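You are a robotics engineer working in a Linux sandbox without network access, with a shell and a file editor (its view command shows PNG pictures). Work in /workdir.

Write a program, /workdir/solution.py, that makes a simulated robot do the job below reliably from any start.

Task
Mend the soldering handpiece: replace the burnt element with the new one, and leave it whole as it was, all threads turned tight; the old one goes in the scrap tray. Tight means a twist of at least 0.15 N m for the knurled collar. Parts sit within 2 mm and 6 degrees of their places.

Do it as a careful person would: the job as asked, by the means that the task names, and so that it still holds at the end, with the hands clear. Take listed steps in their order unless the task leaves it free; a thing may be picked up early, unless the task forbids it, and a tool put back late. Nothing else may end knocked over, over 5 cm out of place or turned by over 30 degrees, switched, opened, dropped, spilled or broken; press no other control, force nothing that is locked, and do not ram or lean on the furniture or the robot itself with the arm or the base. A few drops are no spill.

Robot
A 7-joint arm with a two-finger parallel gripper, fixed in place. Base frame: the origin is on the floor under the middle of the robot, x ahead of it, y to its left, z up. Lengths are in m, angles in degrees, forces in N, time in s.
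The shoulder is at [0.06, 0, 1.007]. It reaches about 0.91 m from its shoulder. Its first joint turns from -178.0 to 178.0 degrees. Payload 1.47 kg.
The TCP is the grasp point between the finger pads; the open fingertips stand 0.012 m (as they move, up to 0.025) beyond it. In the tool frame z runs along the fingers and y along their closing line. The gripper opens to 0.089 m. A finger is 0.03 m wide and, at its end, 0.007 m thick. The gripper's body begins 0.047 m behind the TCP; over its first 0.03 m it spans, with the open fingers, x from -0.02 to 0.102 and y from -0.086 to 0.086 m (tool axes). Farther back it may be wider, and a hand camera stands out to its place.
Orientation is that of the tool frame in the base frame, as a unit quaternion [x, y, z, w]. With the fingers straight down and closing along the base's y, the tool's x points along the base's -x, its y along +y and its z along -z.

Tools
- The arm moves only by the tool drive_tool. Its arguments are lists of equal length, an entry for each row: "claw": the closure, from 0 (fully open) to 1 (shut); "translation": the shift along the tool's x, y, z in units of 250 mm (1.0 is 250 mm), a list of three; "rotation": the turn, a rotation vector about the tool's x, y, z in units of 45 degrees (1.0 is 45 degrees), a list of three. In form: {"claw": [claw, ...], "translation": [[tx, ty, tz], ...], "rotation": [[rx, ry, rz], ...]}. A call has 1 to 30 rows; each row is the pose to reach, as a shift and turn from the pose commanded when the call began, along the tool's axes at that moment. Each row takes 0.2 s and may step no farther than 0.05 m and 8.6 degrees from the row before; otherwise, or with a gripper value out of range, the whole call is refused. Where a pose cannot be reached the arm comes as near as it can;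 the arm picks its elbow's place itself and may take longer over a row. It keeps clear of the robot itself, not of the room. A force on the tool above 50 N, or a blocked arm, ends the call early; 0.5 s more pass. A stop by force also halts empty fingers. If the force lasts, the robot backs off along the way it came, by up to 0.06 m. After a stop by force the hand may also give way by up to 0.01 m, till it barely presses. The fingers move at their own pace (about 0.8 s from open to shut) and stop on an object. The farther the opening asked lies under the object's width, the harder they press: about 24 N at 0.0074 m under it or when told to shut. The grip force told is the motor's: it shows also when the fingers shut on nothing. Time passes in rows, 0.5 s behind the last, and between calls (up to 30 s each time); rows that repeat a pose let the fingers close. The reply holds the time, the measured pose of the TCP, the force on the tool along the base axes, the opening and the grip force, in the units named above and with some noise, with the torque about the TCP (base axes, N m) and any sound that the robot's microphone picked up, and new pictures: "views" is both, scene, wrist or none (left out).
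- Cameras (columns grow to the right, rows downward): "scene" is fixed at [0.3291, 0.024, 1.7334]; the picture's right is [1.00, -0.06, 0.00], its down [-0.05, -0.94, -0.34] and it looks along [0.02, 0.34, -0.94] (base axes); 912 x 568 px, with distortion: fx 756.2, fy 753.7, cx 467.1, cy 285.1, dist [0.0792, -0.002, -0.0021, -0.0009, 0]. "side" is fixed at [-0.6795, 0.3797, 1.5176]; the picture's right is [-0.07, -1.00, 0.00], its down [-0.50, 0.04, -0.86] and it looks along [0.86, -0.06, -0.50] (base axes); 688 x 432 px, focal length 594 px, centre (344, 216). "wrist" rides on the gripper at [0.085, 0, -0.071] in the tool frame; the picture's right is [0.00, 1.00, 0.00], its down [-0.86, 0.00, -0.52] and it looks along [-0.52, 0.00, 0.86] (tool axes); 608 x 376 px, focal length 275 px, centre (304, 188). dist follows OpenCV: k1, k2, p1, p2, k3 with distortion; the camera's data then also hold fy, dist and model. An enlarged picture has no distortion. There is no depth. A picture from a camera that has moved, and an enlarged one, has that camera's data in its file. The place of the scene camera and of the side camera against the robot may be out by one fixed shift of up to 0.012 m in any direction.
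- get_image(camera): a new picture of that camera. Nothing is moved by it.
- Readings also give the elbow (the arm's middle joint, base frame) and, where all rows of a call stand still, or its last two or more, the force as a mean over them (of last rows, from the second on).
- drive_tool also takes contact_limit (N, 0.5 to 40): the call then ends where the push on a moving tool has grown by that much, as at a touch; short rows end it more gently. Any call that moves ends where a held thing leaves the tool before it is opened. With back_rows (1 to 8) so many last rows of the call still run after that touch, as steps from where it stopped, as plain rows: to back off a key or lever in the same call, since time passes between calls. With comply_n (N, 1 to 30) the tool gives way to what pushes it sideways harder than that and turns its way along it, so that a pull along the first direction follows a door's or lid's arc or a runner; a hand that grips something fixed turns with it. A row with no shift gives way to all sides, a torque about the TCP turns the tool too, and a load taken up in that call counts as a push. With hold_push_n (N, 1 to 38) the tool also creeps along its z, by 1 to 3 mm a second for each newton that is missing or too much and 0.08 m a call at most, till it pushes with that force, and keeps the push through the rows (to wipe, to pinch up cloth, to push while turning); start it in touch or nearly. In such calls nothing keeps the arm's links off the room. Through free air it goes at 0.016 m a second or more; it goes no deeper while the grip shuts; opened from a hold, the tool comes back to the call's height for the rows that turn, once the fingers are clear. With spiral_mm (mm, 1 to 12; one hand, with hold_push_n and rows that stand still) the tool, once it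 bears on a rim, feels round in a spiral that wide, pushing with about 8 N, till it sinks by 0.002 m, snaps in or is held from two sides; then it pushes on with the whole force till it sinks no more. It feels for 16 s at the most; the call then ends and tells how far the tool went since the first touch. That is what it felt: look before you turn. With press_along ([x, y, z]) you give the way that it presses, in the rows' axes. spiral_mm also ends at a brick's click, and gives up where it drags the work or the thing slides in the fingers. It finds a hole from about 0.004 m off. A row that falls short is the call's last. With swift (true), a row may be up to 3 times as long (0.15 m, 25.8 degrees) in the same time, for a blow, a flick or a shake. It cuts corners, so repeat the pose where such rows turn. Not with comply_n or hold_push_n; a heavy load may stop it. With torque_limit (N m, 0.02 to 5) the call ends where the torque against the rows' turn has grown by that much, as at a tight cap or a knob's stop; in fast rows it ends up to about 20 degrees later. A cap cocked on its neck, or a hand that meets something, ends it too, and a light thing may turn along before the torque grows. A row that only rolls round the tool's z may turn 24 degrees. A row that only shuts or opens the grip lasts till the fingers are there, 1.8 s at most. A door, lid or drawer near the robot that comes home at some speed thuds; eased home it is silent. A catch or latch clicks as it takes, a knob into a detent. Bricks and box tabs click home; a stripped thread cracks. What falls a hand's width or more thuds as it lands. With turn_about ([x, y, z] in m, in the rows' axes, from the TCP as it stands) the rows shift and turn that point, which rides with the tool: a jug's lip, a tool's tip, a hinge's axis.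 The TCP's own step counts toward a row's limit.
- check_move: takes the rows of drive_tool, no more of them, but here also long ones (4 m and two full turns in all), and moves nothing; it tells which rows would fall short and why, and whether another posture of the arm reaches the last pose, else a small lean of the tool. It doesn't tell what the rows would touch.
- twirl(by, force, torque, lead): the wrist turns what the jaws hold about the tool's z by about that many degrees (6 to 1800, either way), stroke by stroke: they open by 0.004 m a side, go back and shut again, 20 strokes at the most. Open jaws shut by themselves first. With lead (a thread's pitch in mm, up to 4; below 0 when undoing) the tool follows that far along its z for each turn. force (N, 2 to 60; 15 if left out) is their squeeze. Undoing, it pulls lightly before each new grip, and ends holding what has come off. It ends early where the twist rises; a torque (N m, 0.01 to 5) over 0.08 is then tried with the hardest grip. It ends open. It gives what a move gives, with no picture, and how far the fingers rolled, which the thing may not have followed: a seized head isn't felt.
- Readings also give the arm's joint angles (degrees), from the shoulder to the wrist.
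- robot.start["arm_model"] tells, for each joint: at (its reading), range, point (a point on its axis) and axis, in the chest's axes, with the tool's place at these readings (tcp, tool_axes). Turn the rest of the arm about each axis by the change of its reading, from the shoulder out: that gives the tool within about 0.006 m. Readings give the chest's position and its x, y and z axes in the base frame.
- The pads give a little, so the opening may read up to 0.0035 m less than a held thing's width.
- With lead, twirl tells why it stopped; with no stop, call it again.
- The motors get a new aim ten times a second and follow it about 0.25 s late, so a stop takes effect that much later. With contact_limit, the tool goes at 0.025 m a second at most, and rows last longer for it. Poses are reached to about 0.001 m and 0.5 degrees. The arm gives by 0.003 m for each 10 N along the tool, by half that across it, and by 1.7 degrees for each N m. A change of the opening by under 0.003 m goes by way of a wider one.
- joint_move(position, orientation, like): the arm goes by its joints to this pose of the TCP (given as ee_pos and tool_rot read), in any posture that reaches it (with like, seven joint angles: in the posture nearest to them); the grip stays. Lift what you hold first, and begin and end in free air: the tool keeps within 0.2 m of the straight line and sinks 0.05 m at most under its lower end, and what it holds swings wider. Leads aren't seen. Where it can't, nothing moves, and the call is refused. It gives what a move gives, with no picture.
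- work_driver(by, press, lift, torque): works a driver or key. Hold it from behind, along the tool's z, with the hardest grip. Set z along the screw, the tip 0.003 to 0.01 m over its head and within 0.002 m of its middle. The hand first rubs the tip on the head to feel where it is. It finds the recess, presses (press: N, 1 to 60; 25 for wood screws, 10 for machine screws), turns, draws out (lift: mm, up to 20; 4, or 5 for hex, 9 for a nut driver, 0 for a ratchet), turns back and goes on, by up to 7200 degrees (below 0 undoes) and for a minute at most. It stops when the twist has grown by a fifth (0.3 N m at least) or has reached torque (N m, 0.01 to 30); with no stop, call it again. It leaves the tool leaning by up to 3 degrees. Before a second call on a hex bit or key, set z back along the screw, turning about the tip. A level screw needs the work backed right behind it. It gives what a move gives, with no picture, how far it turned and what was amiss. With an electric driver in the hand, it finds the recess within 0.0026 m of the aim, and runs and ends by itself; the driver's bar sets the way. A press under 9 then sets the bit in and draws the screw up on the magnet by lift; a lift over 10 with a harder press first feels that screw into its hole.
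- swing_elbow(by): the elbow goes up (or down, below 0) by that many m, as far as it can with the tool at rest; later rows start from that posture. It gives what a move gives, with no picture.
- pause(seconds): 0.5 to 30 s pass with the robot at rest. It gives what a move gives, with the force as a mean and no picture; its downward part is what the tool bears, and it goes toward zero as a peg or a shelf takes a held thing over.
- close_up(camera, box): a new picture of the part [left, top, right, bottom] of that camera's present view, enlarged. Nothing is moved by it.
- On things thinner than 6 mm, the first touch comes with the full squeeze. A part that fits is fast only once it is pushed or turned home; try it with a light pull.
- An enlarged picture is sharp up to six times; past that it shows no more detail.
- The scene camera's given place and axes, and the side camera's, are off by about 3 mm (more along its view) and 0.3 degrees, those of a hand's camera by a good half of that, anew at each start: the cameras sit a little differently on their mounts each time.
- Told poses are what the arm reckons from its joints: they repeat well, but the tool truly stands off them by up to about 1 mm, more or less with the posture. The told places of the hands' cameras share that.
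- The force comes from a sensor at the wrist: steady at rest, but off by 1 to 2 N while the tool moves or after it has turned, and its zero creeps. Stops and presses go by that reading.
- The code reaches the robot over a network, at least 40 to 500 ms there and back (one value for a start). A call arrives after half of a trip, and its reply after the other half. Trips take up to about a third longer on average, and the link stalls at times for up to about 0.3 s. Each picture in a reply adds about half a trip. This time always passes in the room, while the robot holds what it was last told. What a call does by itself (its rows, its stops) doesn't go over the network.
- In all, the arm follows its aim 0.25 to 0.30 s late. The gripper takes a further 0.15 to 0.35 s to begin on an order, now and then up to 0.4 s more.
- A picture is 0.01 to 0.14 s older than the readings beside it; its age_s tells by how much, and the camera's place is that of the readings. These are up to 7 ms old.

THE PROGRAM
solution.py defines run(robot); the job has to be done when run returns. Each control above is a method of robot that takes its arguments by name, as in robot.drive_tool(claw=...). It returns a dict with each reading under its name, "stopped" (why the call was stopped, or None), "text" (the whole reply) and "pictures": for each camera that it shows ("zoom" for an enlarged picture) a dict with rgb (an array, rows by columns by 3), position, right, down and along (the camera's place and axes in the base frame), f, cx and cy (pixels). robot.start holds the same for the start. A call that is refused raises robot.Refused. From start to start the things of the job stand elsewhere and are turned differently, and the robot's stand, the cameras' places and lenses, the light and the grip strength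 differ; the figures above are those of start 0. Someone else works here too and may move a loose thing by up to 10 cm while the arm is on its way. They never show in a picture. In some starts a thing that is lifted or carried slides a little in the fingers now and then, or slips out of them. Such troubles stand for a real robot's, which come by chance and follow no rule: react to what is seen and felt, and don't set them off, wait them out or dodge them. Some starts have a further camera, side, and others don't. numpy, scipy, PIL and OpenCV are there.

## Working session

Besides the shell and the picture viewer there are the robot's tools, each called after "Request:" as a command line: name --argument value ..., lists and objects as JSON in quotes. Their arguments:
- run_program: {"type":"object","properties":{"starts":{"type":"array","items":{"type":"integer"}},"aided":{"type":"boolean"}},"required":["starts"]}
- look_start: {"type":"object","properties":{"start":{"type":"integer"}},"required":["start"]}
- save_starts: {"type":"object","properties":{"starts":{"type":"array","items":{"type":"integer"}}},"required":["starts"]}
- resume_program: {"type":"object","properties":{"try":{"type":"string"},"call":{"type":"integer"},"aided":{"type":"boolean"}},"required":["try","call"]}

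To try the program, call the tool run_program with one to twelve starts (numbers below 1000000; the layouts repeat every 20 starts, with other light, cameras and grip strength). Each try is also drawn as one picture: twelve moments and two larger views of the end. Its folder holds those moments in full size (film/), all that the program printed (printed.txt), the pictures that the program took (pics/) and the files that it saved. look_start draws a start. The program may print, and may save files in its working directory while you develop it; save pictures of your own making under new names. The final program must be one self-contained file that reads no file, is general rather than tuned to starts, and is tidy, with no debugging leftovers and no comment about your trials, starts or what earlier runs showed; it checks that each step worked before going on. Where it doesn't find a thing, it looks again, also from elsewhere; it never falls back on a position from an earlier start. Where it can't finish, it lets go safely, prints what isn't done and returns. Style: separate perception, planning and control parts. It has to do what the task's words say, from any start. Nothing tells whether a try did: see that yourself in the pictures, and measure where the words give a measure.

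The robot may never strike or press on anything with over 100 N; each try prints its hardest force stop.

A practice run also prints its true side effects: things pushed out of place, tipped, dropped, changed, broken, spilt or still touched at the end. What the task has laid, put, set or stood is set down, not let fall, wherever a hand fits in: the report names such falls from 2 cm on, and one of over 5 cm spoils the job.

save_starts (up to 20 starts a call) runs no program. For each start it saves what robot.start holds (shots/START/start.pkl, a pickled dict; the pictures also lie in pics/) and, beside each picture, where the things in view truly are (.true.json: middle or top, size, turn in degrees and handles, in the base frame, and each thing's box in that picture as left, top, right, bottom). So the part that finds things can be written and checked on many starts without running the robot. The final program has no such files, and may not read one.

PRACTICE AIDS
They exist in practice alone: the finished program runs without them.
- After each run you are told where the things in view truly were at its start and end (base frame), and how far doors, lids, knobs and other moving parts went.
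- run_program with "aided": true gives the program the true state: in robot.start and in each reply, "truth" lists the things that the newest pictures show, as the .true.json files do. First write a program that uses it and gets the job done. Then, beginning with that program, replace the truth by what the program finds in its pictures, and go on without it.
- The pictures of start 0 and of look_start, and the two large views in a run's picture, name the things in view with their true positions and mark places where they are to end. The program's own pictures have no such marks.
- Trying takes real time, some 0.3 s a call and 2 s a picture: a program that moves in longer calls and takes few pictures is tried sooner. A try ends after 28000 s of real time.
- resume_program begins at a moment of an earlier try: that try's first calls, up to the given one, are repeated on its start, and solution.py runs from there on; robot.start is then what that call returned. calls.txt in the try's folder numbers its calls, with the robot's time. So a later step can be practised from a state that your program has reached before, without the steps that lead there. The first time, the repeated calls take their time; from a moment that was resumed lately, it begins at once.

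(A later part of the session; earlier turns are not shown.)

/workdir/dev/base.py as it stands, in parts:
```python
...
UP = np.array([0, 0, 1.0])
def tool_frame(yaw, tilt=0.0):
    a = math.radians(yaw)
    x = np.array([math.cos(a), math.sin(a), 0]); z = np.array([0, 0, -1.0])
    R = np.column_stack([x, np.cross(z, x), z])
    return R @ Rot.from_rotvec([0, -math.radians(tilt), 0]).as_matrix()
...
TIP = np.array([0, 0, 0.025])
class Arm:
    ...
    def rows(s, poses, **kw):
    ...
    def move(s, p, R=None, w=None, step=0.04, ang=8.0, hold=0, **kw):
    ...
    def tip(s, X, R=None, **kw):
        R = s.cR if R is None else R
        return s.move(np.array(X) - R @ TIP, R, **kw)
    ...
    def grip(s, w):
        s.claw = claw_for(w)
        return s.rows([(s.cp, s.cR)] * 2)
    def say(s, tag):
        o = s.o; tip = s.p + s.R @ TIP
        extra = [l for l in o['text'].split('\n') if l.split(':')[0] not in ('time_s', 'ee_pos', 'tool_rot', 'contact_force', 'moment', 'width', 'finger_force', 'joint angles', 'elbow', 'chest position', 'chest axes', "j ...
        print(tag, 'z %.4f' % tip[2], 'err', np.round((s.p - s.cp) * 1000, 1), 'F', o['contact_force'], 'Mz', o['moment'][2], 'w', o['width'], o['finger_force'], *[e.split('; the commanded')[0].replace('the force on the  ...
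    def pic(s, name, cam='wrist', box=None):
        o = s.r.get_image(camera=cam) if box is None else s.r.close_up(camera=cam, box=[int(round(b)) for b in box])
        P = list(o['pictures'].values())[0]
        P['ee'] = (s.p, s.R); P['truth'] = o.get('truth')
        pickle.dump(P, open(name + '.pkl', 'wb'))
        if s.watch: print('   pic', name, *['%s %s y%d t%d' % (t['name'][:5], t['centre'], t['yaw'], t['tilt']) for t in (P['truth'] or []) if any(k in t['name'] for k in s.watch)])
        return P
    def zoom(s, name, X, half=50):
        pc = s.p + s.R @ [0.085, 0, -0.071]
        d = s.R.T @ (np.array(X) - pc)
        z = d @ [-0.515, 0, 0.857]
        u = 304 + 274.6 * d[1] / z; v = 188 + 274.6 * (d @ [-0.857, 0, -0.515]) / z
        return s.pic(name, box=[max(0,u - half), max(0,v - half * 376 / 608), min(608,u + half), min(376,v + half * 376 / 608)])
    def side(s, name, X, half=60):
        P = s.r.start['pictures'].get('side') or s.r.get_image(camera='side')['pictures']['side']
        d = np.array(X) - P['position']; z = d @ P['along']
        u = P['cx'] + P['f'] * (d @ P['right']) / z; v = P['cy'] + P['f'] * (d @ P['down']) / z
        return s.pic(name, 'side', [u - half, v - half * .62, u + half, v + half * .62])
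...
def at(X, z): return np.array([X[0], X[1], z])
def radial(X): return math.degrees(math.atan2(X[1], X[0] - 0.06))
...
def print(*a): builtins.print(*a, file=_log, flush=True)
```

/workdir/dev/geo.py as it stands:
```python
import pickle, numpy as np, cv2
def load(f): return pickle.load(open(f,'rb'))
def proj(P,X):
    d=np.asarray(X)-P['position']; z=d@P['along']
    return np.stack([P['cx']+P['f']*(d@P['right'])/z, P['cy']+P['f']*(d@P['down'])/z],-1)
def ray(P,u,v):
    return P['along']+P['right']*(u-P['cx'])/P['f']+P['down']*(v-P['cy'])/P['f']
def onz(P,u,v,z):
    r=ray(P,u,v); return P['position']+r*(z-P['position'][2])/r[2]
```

```bash
cd /workdir && cut -c1-900 runs/008_start23/log.txt | sed -n '13,200p'
```

```text
0 0.225
52.5 0.292 0.181  0.0281
55.0 0.292 0.09  0.0281
57.5 0.191 0.07  0.0281
60.0 0.127 0.062  0.0281
62.5 0.153 0.063  0.0281
65.0 0.152 0.002  0.0275
67.5 0.108 0.056  0.0275
70.0 0.009 -0.066  0.0275
   pic s knurl [0.463, 0.548, 0.853] y35 t0
72.5 0.121 0.028  0.0272
75.0 0.252 0.146  0.0272
77.5 0.305 0.136  0.0272
80.0 0.304 0.215  0.0272
82.5 0.4 0.215  0.0272
85.0 0.302 0.189  0.0275
87.5 0.328 0.155  0.0275
90.0 0.236 0.088  0.0281
   pic s knurl [0.463, 0.548, 0.853] y30 t0
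92.5 0.276 0.085  0.0281
95.0 0.207 0.151  0.0281
97.5 0.188 0.074  0.0281
100.0 0.112 0.038  0.0281
102.5 0.076 0.096  0.0275
105.0 0.06 -0.092  0.0275
107.5 0.092 0.028  0.0272
110.0 0.203 0.095  0.0272
   pic s knurl [0.463, 0.548, 0.853] y29 t0
112.5 0.278 0.218  0.0272
115.0 0.314 0.204  0.0272
117.5 0.358 0.197  0.0275
120.0 0.326 0.174  0.0275
122.5 0.315 0.123  0.0281
125.0 0.275 0.159  0.0281
127.5 0.236 0.201  0.0281
130.0 0.229 0.087  0.0281
   pic s knurl [0.463, 0.548, 0.853] y26 t0
132.5 0.215 0.143  0.0281
135.0 0.155 0.066  0.0275
137.5 0.054 0.046  0.0275
140.0 0.072 0.018  0.0272
142.5 0.18 0.078  0.0272
145.0 0.329 0.005  0.0272
147.5 0.269 0.153  0.0272
150.0 0.333 0.248  0.0275
   pic s knurl [0.463, 0.548, 0.853] y25 t0
{'stopped': None, 'text': 'time_s: 540.1\nee_pos: [0.4537, 0.5524, 0.8712]\ntool_rot: [0.94, -0.216, 0.255, 0.064]\ncontact_force: [-2.4, -5.0, 1.8]\nmean force: [-0.67, -3.78, 0.54]\nmoment: [-0.12, -0.08, 0.19]\nwidth: 0.0275\nfinger_force: 27.9\njoint angles: [83.1, 52.3, -32.6, 67.4, -5.8, 64.7, 90.3]\nelbow: [0.119, 0.254, 1.151]\nchest position: [-0.0001, -0.0001, 1.0072]\nchest axes: [[1.0, 0.0, 0.0], [0.0, 1.0, 0.0001], [0.0, -0.0001, 1.0]]', 'time_s': 540.1, 'ee_pos': [0.4537, 0.5524, 0.8712], 'tool_rot': [0.94, -0.216, 0.255, 0.064], 'contact_force': [-2.4, -5.0, 1.8], 'mean force': [-0.67, -3.78, 0.54], 'moment': [-0.12, -0.08, 0.19], 'width': 0.0275, 'finger_force': 27.9, 'joint angles': [83.1, 52.3, -32.6, 67.4, -5.8, 64.7, 90.3], 'elbow': [0.119, 0.254, 1.151], 'chest position': [-0.0001, -0.0001, 1.0072], 'chest axes': [[1.0, 0.0, 0.0], [0.0, 1.0, 0.0001], [0.0, -0.0001, 1
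open -0.022
a z 1.0004 err [-1.4  0.5  0.4] F [-0.2, -0.2, -0.6] Mz -0.01 w 0.0403 0.1
down z 0.9704 err [-1.1  1.3  0.4] F [-0.3, -0.2, -0.4] Mz -0.01 w 0.0403 0.0
pause z 0.9699 err [-1.7  0.9 -0.1] F [-0.1, 0.2, -0.3] Mz -0.01 w 0.0403 0.1
pause z 0.9699 err [-1.8  0.9 -0.1] F [-0.2, 0.3, -0.1] Mz -0.02 w 0.0403 0.1
[0.0003, 0, 0] [0.  0.1 0. ] [-2.1  1.  -0.1]
[0.0003, 0, 0] [ 1.1  0.4 -0.2] [-1.3  1.4 -0.3]
[0.0003, 0, 0] [-0.1  0.   0.2] [-1.7  1.4 -0.1]
[0.0003, 0, 0] [0. 0. 0.] [-2.   1.4 -0.1]
[-0.0003, 0, 0] [0. 0. 0.] [-1.7  1.4 -0.1]
[-0.0003, 0, 0] [0. 0. 0.] [-1.4  1.4 -0.1]
[-0.0003, 0, 0] [0. 0. 0.] [-1.1  1.4 -0.1]
[-0.0003, 0, 0] [-1.  -0.2  0.2] [-1.8  1.2  0.1]
[0, 0, -0.002] [ 0.  -0.2 -2.5] [-1.8  1.  -0.4]
[0, 0, -0.002] [-0.1  0.  -1.7] [-1.9  1.  -0.1]
[0, 0, -0.002] [ 0.2  0.4 -2.3] [-1.7  1.4 -0.4]
[0, 0, 0.002] [-0.2 -0.3  1.9] [-1.9  1.1 -0.5]
[0, 0, 0.002] [ 0.1 -0.1  2.3] [-1.8  1.  -0.2]
[0, 0, 0.002] [-0.2  0.1  2. ] [-2.   1.1 -0.2]
[0, -0.0005, -0.002] [ 0.2  0.1 -2.2] [-1.8  1.7 -0.4]
[0, -0.0005, -0.002] [ 0.3 -1.2 -1.6] [-1.5  1.   0. ]
[0, -0.0005, -0.002] [-0.2  0.2 -2.2] [-1.7  1.7 -0.2]
guarded [ 0.1 -1.1 -4.7] [-1.6  0.6  0.1]
guarded [ 0.2  0.2 -5.3] [-1.4  0.8 -0.2]
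guarded [ 0.   0.3 -4.8] [-1.4  1.1  0. ]
```

```bash
cd /workdir && cat > dev/e8.py <<'EOF'
def run(robot):
    a = Arm(robot)
    H = np.array([0.4283, 0.3708, 0]); r = radial(H)
    E = np.array([0.232, 0.402, 0]); y = math.radians(38)
    u = np.array([math.cos(y), math.sin(y), 0]); peg = [E, np.array([0.273, 0.435, 0]), np.array([0.315, 0.468, 0]), np.array([0.356, 0.502, 0])]
    S = np.array([0.523, 0.28, 0]); sy = 76
    def level(name, zs):
        R = tool_frame(r + 105, 59); a.watch = ()
        a.tip(at(a.cp, 0.99), w=0.0887)
        c = lambda z: at(H, z) + tool_frame(r + 105)[:, 0] * 0.17 - R @ [0.085, 0, -0.071]
        a.move(c(0.96), R)
        for z in zs:
            a.move(c(max(z, 0.87)), R, hold=3); a.zoom('%s%d' % (name, z * 1000), at(H, z), 65)
        a.move(c(0.96), R); a.tip(at(H, 0.99), tool_frame(r + 30, -15))
    def trials(name, X, entry, seat):
        a.watch = (name,)
        for k, d in enumerate(([0, 0], [.7, 0], [0, .7], [-.7, 0], [0, -.7], [1.5, 0], [0, -1.5], [-2.5, 0])):
            Y = X + np.array(d + [0]) / 1000
            a.tip(at(Y, entry + 0.004), hold=1)
            e = at(Y, 0) - at(a.p + a.R @ TIP, 0); a.move(a.cp + e - UP * 0.001)
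            a.move(a.cp - UP * 0.009, contact_limit=3, step=0.001); a.say('%s %s %s' % (name, d, np.round(1000 * (a.p + a.R @ TIP - X)[:2], 1)))
            if a.o['stopped']:
                t0 = a.o['time_s']
                a.rows([(a.cp, a.cR)] * 10, hold_push_n=4, spiral_mm=3, press_along=list(a.cR.T @ -UP)); a.say('   spiral %.1f %s' % (a.o['time_s'] - t0, np.round(1000 * (a.p + a.R @ TIP - X)[:2], 1)))
                a.move(a.cp + UP * (entry + 0.006 - (a.p + a.R @ TIP)[2]), hold=1); a.pic('x'); print('     ', a.p + a.R @ TIP)
            else: a.move(a.cp + UP * 0.01)
        a.tip(at(X, entry + 0.004), hold=1)
        e = at(X, 0) - at(a.p + a.R @ TIP, 0); a.move(a.cp + e - UP * 0.001)
        a.move(a.cp - UP * (entry - seat + 0.008), contact_limit=3, step=0.002); a.say('final')
        if (a.p + a.R @ TIP)[2] > seat + 0.003:
            a.rows([(a.cp, a.cR)] * 10, hold_push_n=4, spiral_mm=3, press_along=list(a.cR.T @ -UP)); a.say('   spiral')
    level('old', (0.8, 0.84, 0.88))
    a.tip(at(H, 0.95), tool_frame(r + 100, 40), w=0.025)
    a.tip(at(H, 0.885), contact_limit=3); a.grip(0)
    a.tip(at(H, 0.96)); a.tip(at(S, 0.96), tool_frame(sy, -35)); a.tip(at(S, 0.79))
    a.tip(at(S, 0.745), contact_limit=2, step=0.002); a.grip(0.025); a.tip(at(S, 0.96))
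    R = tool_frame(100, -15)
    for name, zg, foot, P, entry, pe in (('new el', 0.885, 0.84, peg[0], 0.852, 0), ('bit', 0.90, 0.882, peg[1], 0.91, .768), ('barrel', 0.895, 0.852, peg[2], 0.916, .772)):
        a.watch = (name,); h = zg - foot
        a.tip(at(P, 0.96), R, w=0.025); a.tip(at(P, 0.83))
        a.tip(at(P, 0.752 + h), contact_limit=4); a.move(a.cp + at(P - a.p - a.R @ TIP, 0)); a.grip(0); a.say('grip %s %s' % (name, np.round(1000 * (a.p + a.R @ TIP - P)[:2], 1)))
        a.move(a.cp + UP * 0.028)
        if pe: trials(name, P, pe + h, 0.752 + h); a.move(a.cp + UP * 0.028)
        top = 0.95 + h
        a.tip(at(P, top)); a.tip(at(H, top))
        trials(name, H, entry + h, zg)
        a.grip(0.025); a.tip(at(H, 0.96))
        level(name[:3], (0.87, 0.915))
EOF
cat dev/base.py dev/e8.py > solution.py
```

```text
(no output)
```

Request:
resume_program --try "005_start0" --call 103 --aided true

```text
start 0: the program ran to its end; ended at 746 s after 282 calls; force stops 0; side effects: none; picture: runs/009_start0/film.png
truly, at the start (base frame, m): copper soldering bit middle [0.428, 0.371, 0.91], turned -45.0 degrees; steel barrel middle [0.428, 0.371, 0.885], turned -45.0 degrees; new element middle [0.232, 0.402, 0.787], turned -52.0 degrees; knurled collar middle [0.428, 0.371, 0.853], turned -45.0 degrees; scrap top [0.523, 0.28, 0.744], turned -14.0 degrees; black peg rest middle [0.295, 0.451, 0.756], turned -52.0 degrees
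truly, at the end (base frame, m): copper soldering bit middle [0.428, 0.371, 0.91], turned -59.0 degrees; steel barrel middle [0.428, 0.37, 0.885], turned -54.0 degrees; new element middle [0.428, 0.371, 0.875], turned -52.0 degrees; knurled collar middle [0.354, 0.501, 0.76], turned 105.0 degrees; burnt element middle [0.524, 0.289, 0.748], turned 48.0 degrees; scrap top [0.523, 0.28, 0.744], turned -14.0 degrees; scrap tray middle [0.523, 0.28, 0.754], turned -14.0 degrees; leaflet middle [0.636, 0.479, 0.873], turned -46.0 degrees; black peg rest middle [0.293, 0.45, 0.756], turned -52.0 degrees; repaired tuner middle [0.72, 0.164, 0.749], turned -50.0 degrees
truly, parts that move: white return box inner wall turns from 90 (shut) to 0 (open) degrees: -0 at the start, -0 to -0 on the way, -0 at the end; white return box wall top turns from 90 (shut) to 0 (open) degrees: -0 at the start, -0 to -0 on the way, -0 at the end; white return box front wall turns from 90 (shut) to 0 (open) degrees: -0 at the start, -0 to -0 on the way, -0 at the end; white return box left front ear turns from 90 (shut) to 0 (open) degrees: -0 at the start, -0 to -0 on the way, -0 at the end; white return box right front ear turns from 90 (shut) to 0 (open) degrees: -0 at the start, -0 to -0 on the way, -0 at the end
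```

```bash
cd /workdir && sed -E 's/err \[[^]]*\] //; s/Mz [-0-9.]+ //; s/w [0-9.]+ [0-9.]+//' runs/009_start0/log.txt | cut -c1-250
```

```text
grip new el [0.3 0.1] z 0.7960 F [0.1, 0.1, 0.0] 
new el [0, 0] [0.3 0.8] z 0.8935 F [0.1, 0.0, -0.3]  stopped in row 10: touch
   spiral 2.8 [0.6 0.2] z 0.8839 F [0.0, 0.2, 0.5]  the tool went since the first touch: [0.0004, -0.0004, -0.0007] heard: snap stopped in row 10: it sank and bears again, or is held from two sides
   pic x new e [0.428, 0.371, 0.894] y-52 t0
      [0.4286 0.3705 0.9026]
new el [0.7, 0] [1.1 0. ] z 0.8935 F [-0.4, 0.0, -0.1]  stopped in row 10: touch
   spiral 2.8 [0.6 0.2] z 0.8838 F [-0.1, 0.3, 0.5]  the tool went since the first touch: [-0.0005, -0.0001, -0.0008] heard: snap stopped in row 10: it sank and bears again, or is held from two sides
   pic x new e [0.428, 0.371, 0.894] y-52 t0
      [0.4284 0.3704 0.9033]
new el [0, 0.7] [0.2 0.6] z 0.8910 F [0.1, -0.2, 0.1] 
new el [-0.7, 0] [-0.2 -0. ] z 0.8914 F [2.0, 0.4, 0.7] 
new el [0, -0.7] [ 0.2 -0.5] z 0.8933 F [0.2, 0.7, -0.5]  stopped in row 10: touch
   spiral 3.7 [0.2 0. ] z 0.8841 F [-0.1, 1.3, 0.7]  the tool went since the first touch: [0.0001, 0.0004, -0.0008] heard: snap stopped in row 10: it sank and bears again, or is held from two sides
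   pic x new e [0.428, 0.371, 0.894] y-52 t0
      [0.4285 0.3706 0.9023]
new el [1.5, 0] [1.4 0.6] z 0.8949 F [-0.5, -0.2, 0.1]  stopped in row 9: touch
   spiral 3.8 [0.5 0.2] z 0.8839 F [0.3, 0.6, -0.1]  the tool went since the first touch: [-0.0014, -0.0006, -0.0108] heard: snap stopped in row 10: it sank and bears again, or is held from two sides
   pic x new e [0.428, 0.371, 0.894] y-52 t0
      [0.4295 0.3707 0.9033]
new el [0, -1.5] [-0.2 -1. ] z 0.8946 F [0.8, 1.0, 0.6]  stopped in row 10: touch
   spiral 4.3 [0.5 0.4] z 0.8842 F [0.4, -0.3, -0.2]  the tool went since the first touch: [0.0006, 0.0017, -0.0103] heard: snap stopped in row 10: it sank and bears again, or is held from two sides
   pic x new e [0.428, 0.371, 0.894] y-52 t0
      [0.4286 0.3707 0.9028]
new el [-2.5, 0] [-1.2 -0. ] z 0.8947 F [0.8, 0.3, 0.4]  stopped in row 9: touch
   spiral 5.6 [0.2 0.2] z 0.8839 F [0.9, 0.0, 0.5]  the tool went since the first touch: [0.0017, 0.0001, -0.011] heard: snap stopped in row 10: it sank and bears again, or is held from two sides
   pic x new e [0.428, 0.371, 0.894] y-52 t0
      [0.4289 0.3707 0.9031]
final z 0.8842 F [0.2, 0.2, -0.5]  heard: snap stopped in row 11: touch
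grip bit [ 0.6 -0.3] z 0.7706 F [-0.1, 0.0, 0.1] 
bit [0, 0] [0.2 0. ] z 0.7807 F [0.4, -0.3, -0.2] 
bit [0.7, 0] [1.  0.2] z 0.7805 F [0.0, 0.0, -0.3] 
bit [0, 0.7] [-0.   0.1] z 0.7811 F [0.4, -0.2, -0.1] 
bit [-0.7, 0] [-0.1 -0.2] z 0.7802 F [0.1, 0.1, -0.3] 
bit [0, -0.7] [ 0.6 -0.8] z 0.7805 F [-0.2, 0.1, 0.3] 
bit [1.5, 0] [1.5 0. ] z 0.7852 F [-0.3, -0.3, 0.4]  stopped in row 8: touch
   spiral 19.6 [-1.3  1.6] z 0.7698 F [-2.2, -2.6, 3.6]  the tool went since the first touch: [-0.0029, 0.0008, -0.0005]
   pic x coppe [0.272, 0.437, 0.802] y-43 t1
      [0.2726 0.4377 0.7918]
bit [0, -1.5] [ 0.2 -1.3] z 0.7860 F [-0.1, 0.0, 0.2]  stopped in row 5: touch
   spiral 6.7 [-1.4  1.1] z 0.7699 F [-0.1, 0.2, 0.4]  the tool went since the first touch: [-0.0018, 0.0023, -0.0162] stopped in row 10: it sank and bears again, or is held from two sides
   pic x coppe [0.271, 0.435, 0.802] y-45 t0
      [0.2715 0.4362 0.7921]
bit [-2.5, 0] [-2.1  0.3] z 0.7798 F [0.0, 0.6, -0.6] 
final z 0.7857 F [-0.4, 0.5, -0.1]  stopped in row 4: touch
   spiral z 0.7700 F [-0.3, -0.1, 0.6]  the tool went since the first touch: [-0.001, 0.0002, -0.0154] stopped in row 10: it sank and bears again, or is held from two sides
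bit [0, 0] [-0.2  0.7] z 0.9208 F [0.1, 0.1, -0.1] 
bit [0.7, 0] [0.6 0.3] z 0.9217 F [-0.6, 2.0, 1.0] 
bit [0, 0.7] [-0.  1.] z 0.9212 F [0.0, 0.0, -0.1] 
bit [-0.7, 0] [-0.5  0.6] z 0.9218 F [1.0, 0.3, 0.4] 
bit [0, -0.7] [-0.2 -0.1] z 0.9217 F [0.2, 2.3, 0.7] 
bit [1.5, 0] [0.5 0.7] z 0.9260 F [-0.4, 0.0, -0.3]  stopped in row 8: touch
   spiral 11.5 [ 0.3 -0.1] z 0.9001 F [0.4, 3.0, 0.8]  the tool went since the first touch: [-0.001, -0.0013, -0.0001] stopped in row 10: it sank and bears again, or is held from two sides
   pic x coppe [0.427, 0.369, 0.945] y-52 t2
      [0.4289 0.3699 0.9334]
bit [0, -1.5] [ 0.3 -1.9] z 0.9279 F [0.0, -0.1, 0.5]  stopped in row 7: touch
   spiral 7.0 [0.1 0.5] z 0.9002 F [-0.1, 0.5, 1.0]  the tool went since the first touch: [-0.0001, 0.002, -0.0279] stopped in row 10: it sank and bears again, or is held from two sides
   pic x coppe [0.428, 0.371, 0.944] y-52 t2
      [0.4291 0.3712 0.9342]
bit [-2.5, 0] [-3.   0.8] z 0.9281 F [0.0, 0.0, 0.4]  stopped in row 7: touch
   spiral 9.3 [-0.   0.5] z 0.9001 F [0.4, 0.7, 0.4]  the tool went since the first touch: [0.0028, -0.0008, -0.0281] stopped in row 10: it sank and bears again, or is held from two sides
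   pic x coppe [0.428, 0.37, 0.944] y-53 t2
      [0.4284 0.3711 0.9343]
final z 0.9026 F [0.9, 2.3, -1.4]  stopped in row 17: touch
grip barrel [0.5 0.2] z 0.7969 F [0.0, 0.1, 0.0] 
barrel [0, 0] [0.3 0.2] z 0.8100 F [0.0, 0.0, -0.4] 
barrel [0.7, 0] [0.6 0. ] z 0.8102 F [0.1, -0.1, -0.2] 
barrel [0, 0.7] [-0.4  1.1] z 0.8100 F [-0.2, -0.1, -0.1] 
barrel [-0.7, 0] [-1.1  0.3] z 0.8109 F [0.0, -0.3, -0.5] 
barrel [0, -0.7] [-0.2  0. ] z 0.8100 F [0.0, 0.1, -0.5] 
barrel [1.5, 0] [ 0.9 -0.1] z 0.8154 F [-0.6, 0.2, 0.5]  stopped in row 8: touch
   spiral 4.5 [ 1. -0.] z 0.7969 F [-0.1, -0.1, 0.9]  the tool went since the first touch: [-0.0006, -0.0001, -0.0182] stopped in row 10: it sank and bears again, or is held from two sides
   pic x steel [0.315, 0.467, 0.809] y-46 t1
      [0.3159 0.4681 0.821 ]
barrel [0, -1.5] [ 0.2 -1.7] z 0.8088 F [0.0, 0.2, -0.3] 
barrel [-2.5, 0] [-3.1  1. ] z 0.8168 F [0.0, 0.3, 0.2]  stopped in row 5: touch
   spiral 6.4 [-0.3  0.3] z 0.7968 F [0.2, 0.3, 0.5]  the tool went since the first touch: [0.0025, -0.001, -0.02] stopped in row 10: it sank and bears again, or is held from two sides
   pic x steel [0.313, 0.468, 0.81] y-51 t1
      [0.3145 0.4682 0.8213]
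final z 0.7968 F [0.0, 0.0, 0.4]  stopped in row 14: touch
barrel [0, 0] [0.5 0. ] z 0.9532 F [0.0, 0.0, 0.7] 
barrel [0.7, 0] [0.1 0.2] z 0.9529 F [0.0, 0.1, 0.0] 
barrel [0, 0.7] [0.3 0.9] z 0.9529 F [0.1, -0.2, -0.2] 
barrel [-0.7, 0] [-0.6  0.8] z 0.9531 F [0.0, 0.0, -0.4] 
barrel [0, -0.7] [ 0.2 -0. ] z 0.9531 F [-0.2, 0.2, 0.4] 
barrel [1.5, 0] [2.2 0. ] z 0.9591 F [0.0, 0.1, 0.7]  stopped in row 7: touch
   spiral 11.6 [0.8 1.1] z 0.8969 F [-1.3, -1.1, 6.4]  the tool went since the first touch: [-0.0017, 0.0014, -0.062]
   pic x steel [0.428, 0.371, 0.948] y-54 t0
      [0.4282 0.3713 0.96  ]
barrel [0, -1.5] [-0.5 -0.8] z 0.9490 F [0.3, 1.9, 0.0] 
barrel [-2.5, 0] [-2.5 -0.2] z 0.9590 F [0.2, 0.0, 1.2]  stopped in row 4: touch
   spiral 9.6 [-0.7  0.5] z 0.8971 F [0.3, -1.0, 5.0]  the tool went since the first touch: [0.0016, 0.0002, -0.0618]
   pic x steel [0.427, 0.371, 0.95] y-54 t1
      [0.4272 0.3715 0.9615]
final z 0.8970 F [0.1, -0.1, 0.3]  stopped in row 5: touch
```

```bash
cd /workdir && cat > dev/rect.py <<'EOF'
import sys; sys.path.insert(0,'dev')
from geo import *
H=np.array([0.4284,0.3708,0]); ims=[]
for n,z0,z1 in (('old800',.735,.845),('old840',.80,.87),('new870',.845,.915),('bit915',.875,.945),('bar870',.84,.91),('bar915',.875,.945)):
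    P=load(f'runs/009_start0/{n}.pkl'); e=P['right']*[1,1,0]; e/=np.linalg.norm(e)
    s=(z1-z0)/840; W=380 if n[:3]=='old' else 260
    zz,xx=np.meshgrid(z1-np.arange(840)*s,(np.arange(W)-W/2)*s,indexing='ij')
    uv=proj(P,H+xx[...,None]*e+zz[...,None]*[0,0,1]).astype(np.float32)
    im=cv2.remap(P['rgb'][:,:,::-1],uv[...,0]-.5,uv[...,1]-.5,cv2.INTER_CUBIC); im=(255*(im/255.)**.7).astype(np.uint8)
    for z in np.arange(z0,z1+1e-6,.005):
        v=int(round((z1-z)/s)); cv2.line(im,(0,v),(40,v),(0,255,255),1); cv2.line(im,(W//2-3,v),(W//2+3,v),(0,255,255),1); cv2.putText(im,'%d'%round(z*1000),(0,v-2),0,.4,(0,0,255),1)
    for x in np.arange(-.02,.0201,.005):
        u=int(round(W/2+x/s))
        for v in range(0,840,60): cv2.line(im,(u,v-3),(u,v+3),(0,255,0),1)
    ims.append(im)
cv2.imwrite('m.png',np.hstack(ims))
EOF
python3 dev/rect.py
```

```text
(no output)
```

View /workdir/m.png

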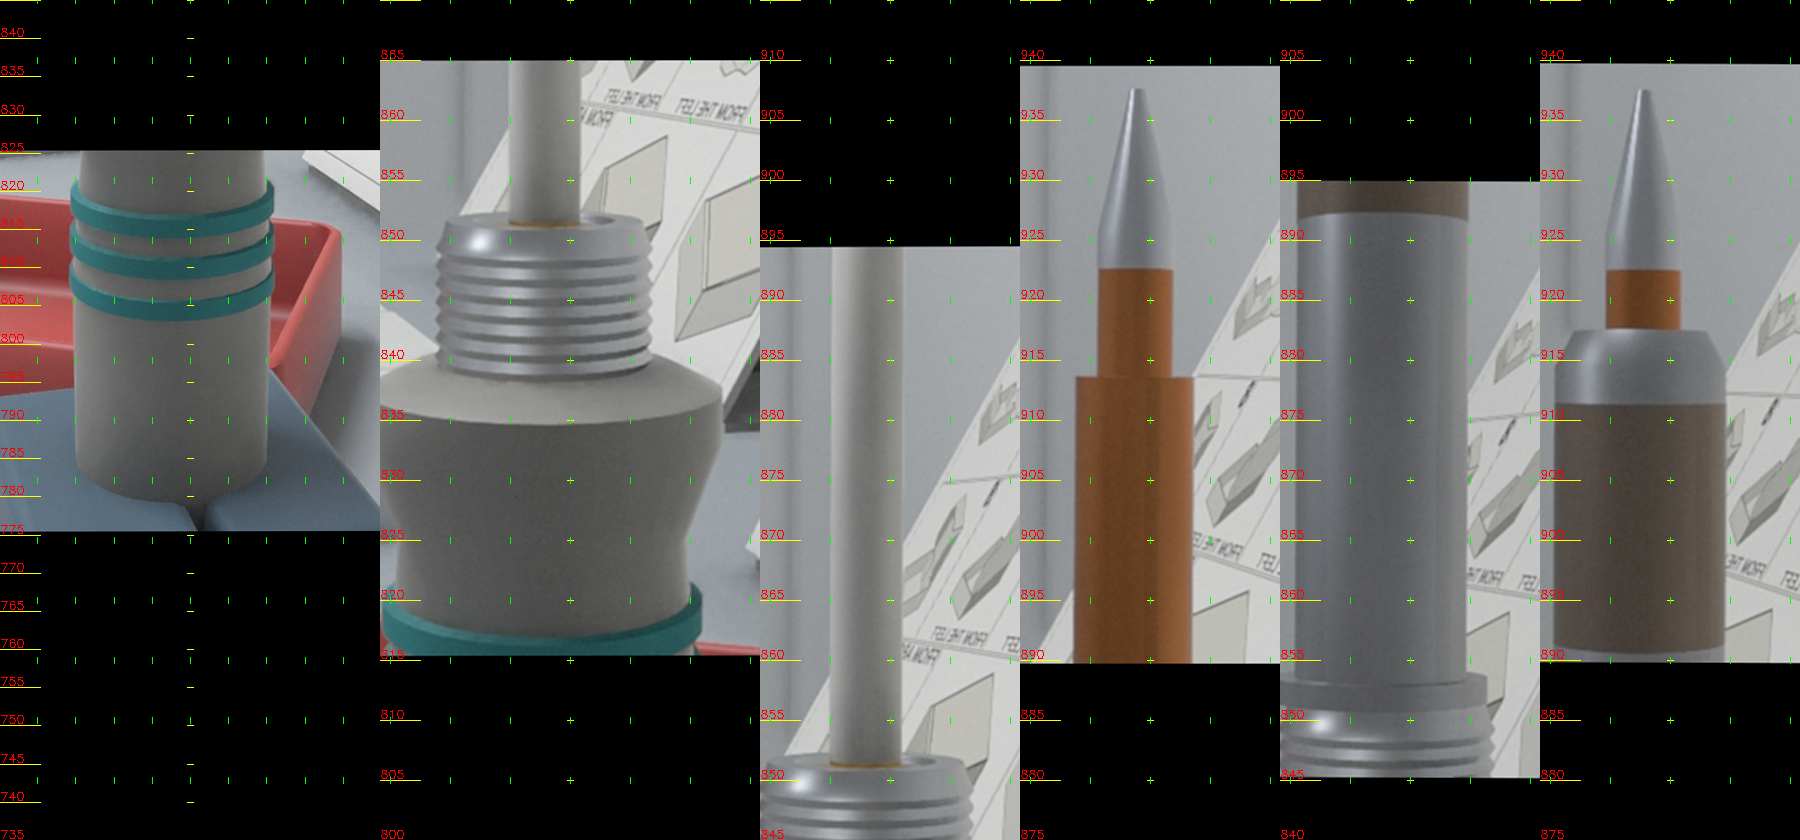

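```bash
cd /workdir && cat > dev/e9.py <<'EOF'
def run(robot):
    a = Arm(robot); a.watch = ()
    X = np.array([0.15, 0.5, 1.0])
    for n, yaw, w in (('a', 98, 0.03), ('b', 8, 0.006), ('c', 8, 0.045)):
        a.tip(X, tool_frame(yaw), w=w, hold=6); a.side(n, X + [0, 0, 0.15], 190)
    a.tip([0.36, 0.26, 0.95], tool_frame(45), w=0.0)
    a.tip([0.36, 0.26, 0.85], tool_frame(45))
    for w in (0, 0.03, 0.0887):
        a.grip(w); print(a.o['width']); a.pic('f%d' % (w * 1000), box=[304 - 60 - w * 1400, 200, 304 + 60 + w * 1400, 300])
EOF
cat dev/base.py dev/e9.py > solution.py
```

```text
(no output)
```

Request:
run_program --starts '[0]' --aided true

```text
start 0: the program ran to its end; ended at 22 s after 14 calls; force stops 0; side effects: none; picture: runs/010_start0/film.png
truly, at the start (base frame, m): copper soldering bit middle [0.428, 0.371, 0.91], turned -45.0 degrees; steel barrel middle [0.428, 0.371, 0.885], turned -45.0 degrees; new element middle [0.232, 0.402, 0.787], turned -52.0 degrees; knurled collar middle [0.428, 0.371, 0.853], turned -45.0 degrees; scrap top [0.523, 0.28, 0.744], turned -14.0 degrees; black peg rest middle [0.295, 0.451, 0.756], turned -52.0 degrees
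truly, at the end (base frame, m): copper soldering bit middle [0.428, 0.371, 0.91], turned -45.0 degrees; steel barrel middle [0.428, 0.371, 0.885], turned -45.0 degrees; new element middle [0.232, 0.402, 0.787], turned -52.0 degrees; knurled collar middle [0.428, 0.371, 0.853], turned -45.0 degrees; scrap top [0.523, 0.28, 0.744], turned -14.0 degrees; scrap tray middle [0.523, 0.28, 0.754], turned -14.0 degrees; black peg rest middle [0.295, 0.451, 0.756], turned -52.0 degrees; leaflet middle [0.636, 0.479, 0.873], turned -46.0 degrees; remote control middle [0.608, 0.049, 0.748], turned -41.0 degrees; repaired tuner middle [0.72, 0.164, 0.749], turned -50.0 degrees
```

```bash
cd /workdir && cat > dev/rect2.py <<'EOF'
import sys; sys.path.insert(0,'dev')
from geo import *
ims=[]
for n,ax in (('a',0),('b',1),('c',1)):
    P=load(f'runs/010_start0/{n}.pkl'); p,R=P['ee']; s=.0005; W=560
    zz,xx=np.meshgrid(-.34+np.arange(760)*s,(np.arange(W)-W/2)*s,indexing='ij')
    uv=proj(P,p+xx[...,None]*R[:,ax]+zz[...,None]*R[:,2]).astype(np.float32)
    im=cv2.remap(P['rgb'][:,:,::-1],uv[...,0]-.5,uv[...,1]-.5,cv2.INTER_CUBIC); im=(255*(im/255.)**.7).astype(np.uint8)
    for z in np.arange(-.34,.04,.02):
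        v=int(round((z+.34)/s)); cv2.putText(im,'%d'%round(z*1000),(0,v+3),0,.4,(0,0,255),1)
        for x in np.arange(-.12,.121,.02): cv2.circle(im,(int(round(W/2+x/s)),v),1 if abs(x)>.001 else 2,(0,200,0),-1)
    ims.append(im)
cv2.imwrite('m.png',np.hstack(ims))
EOF
python3 dev/rect2.py
```

```text
(no output)
```

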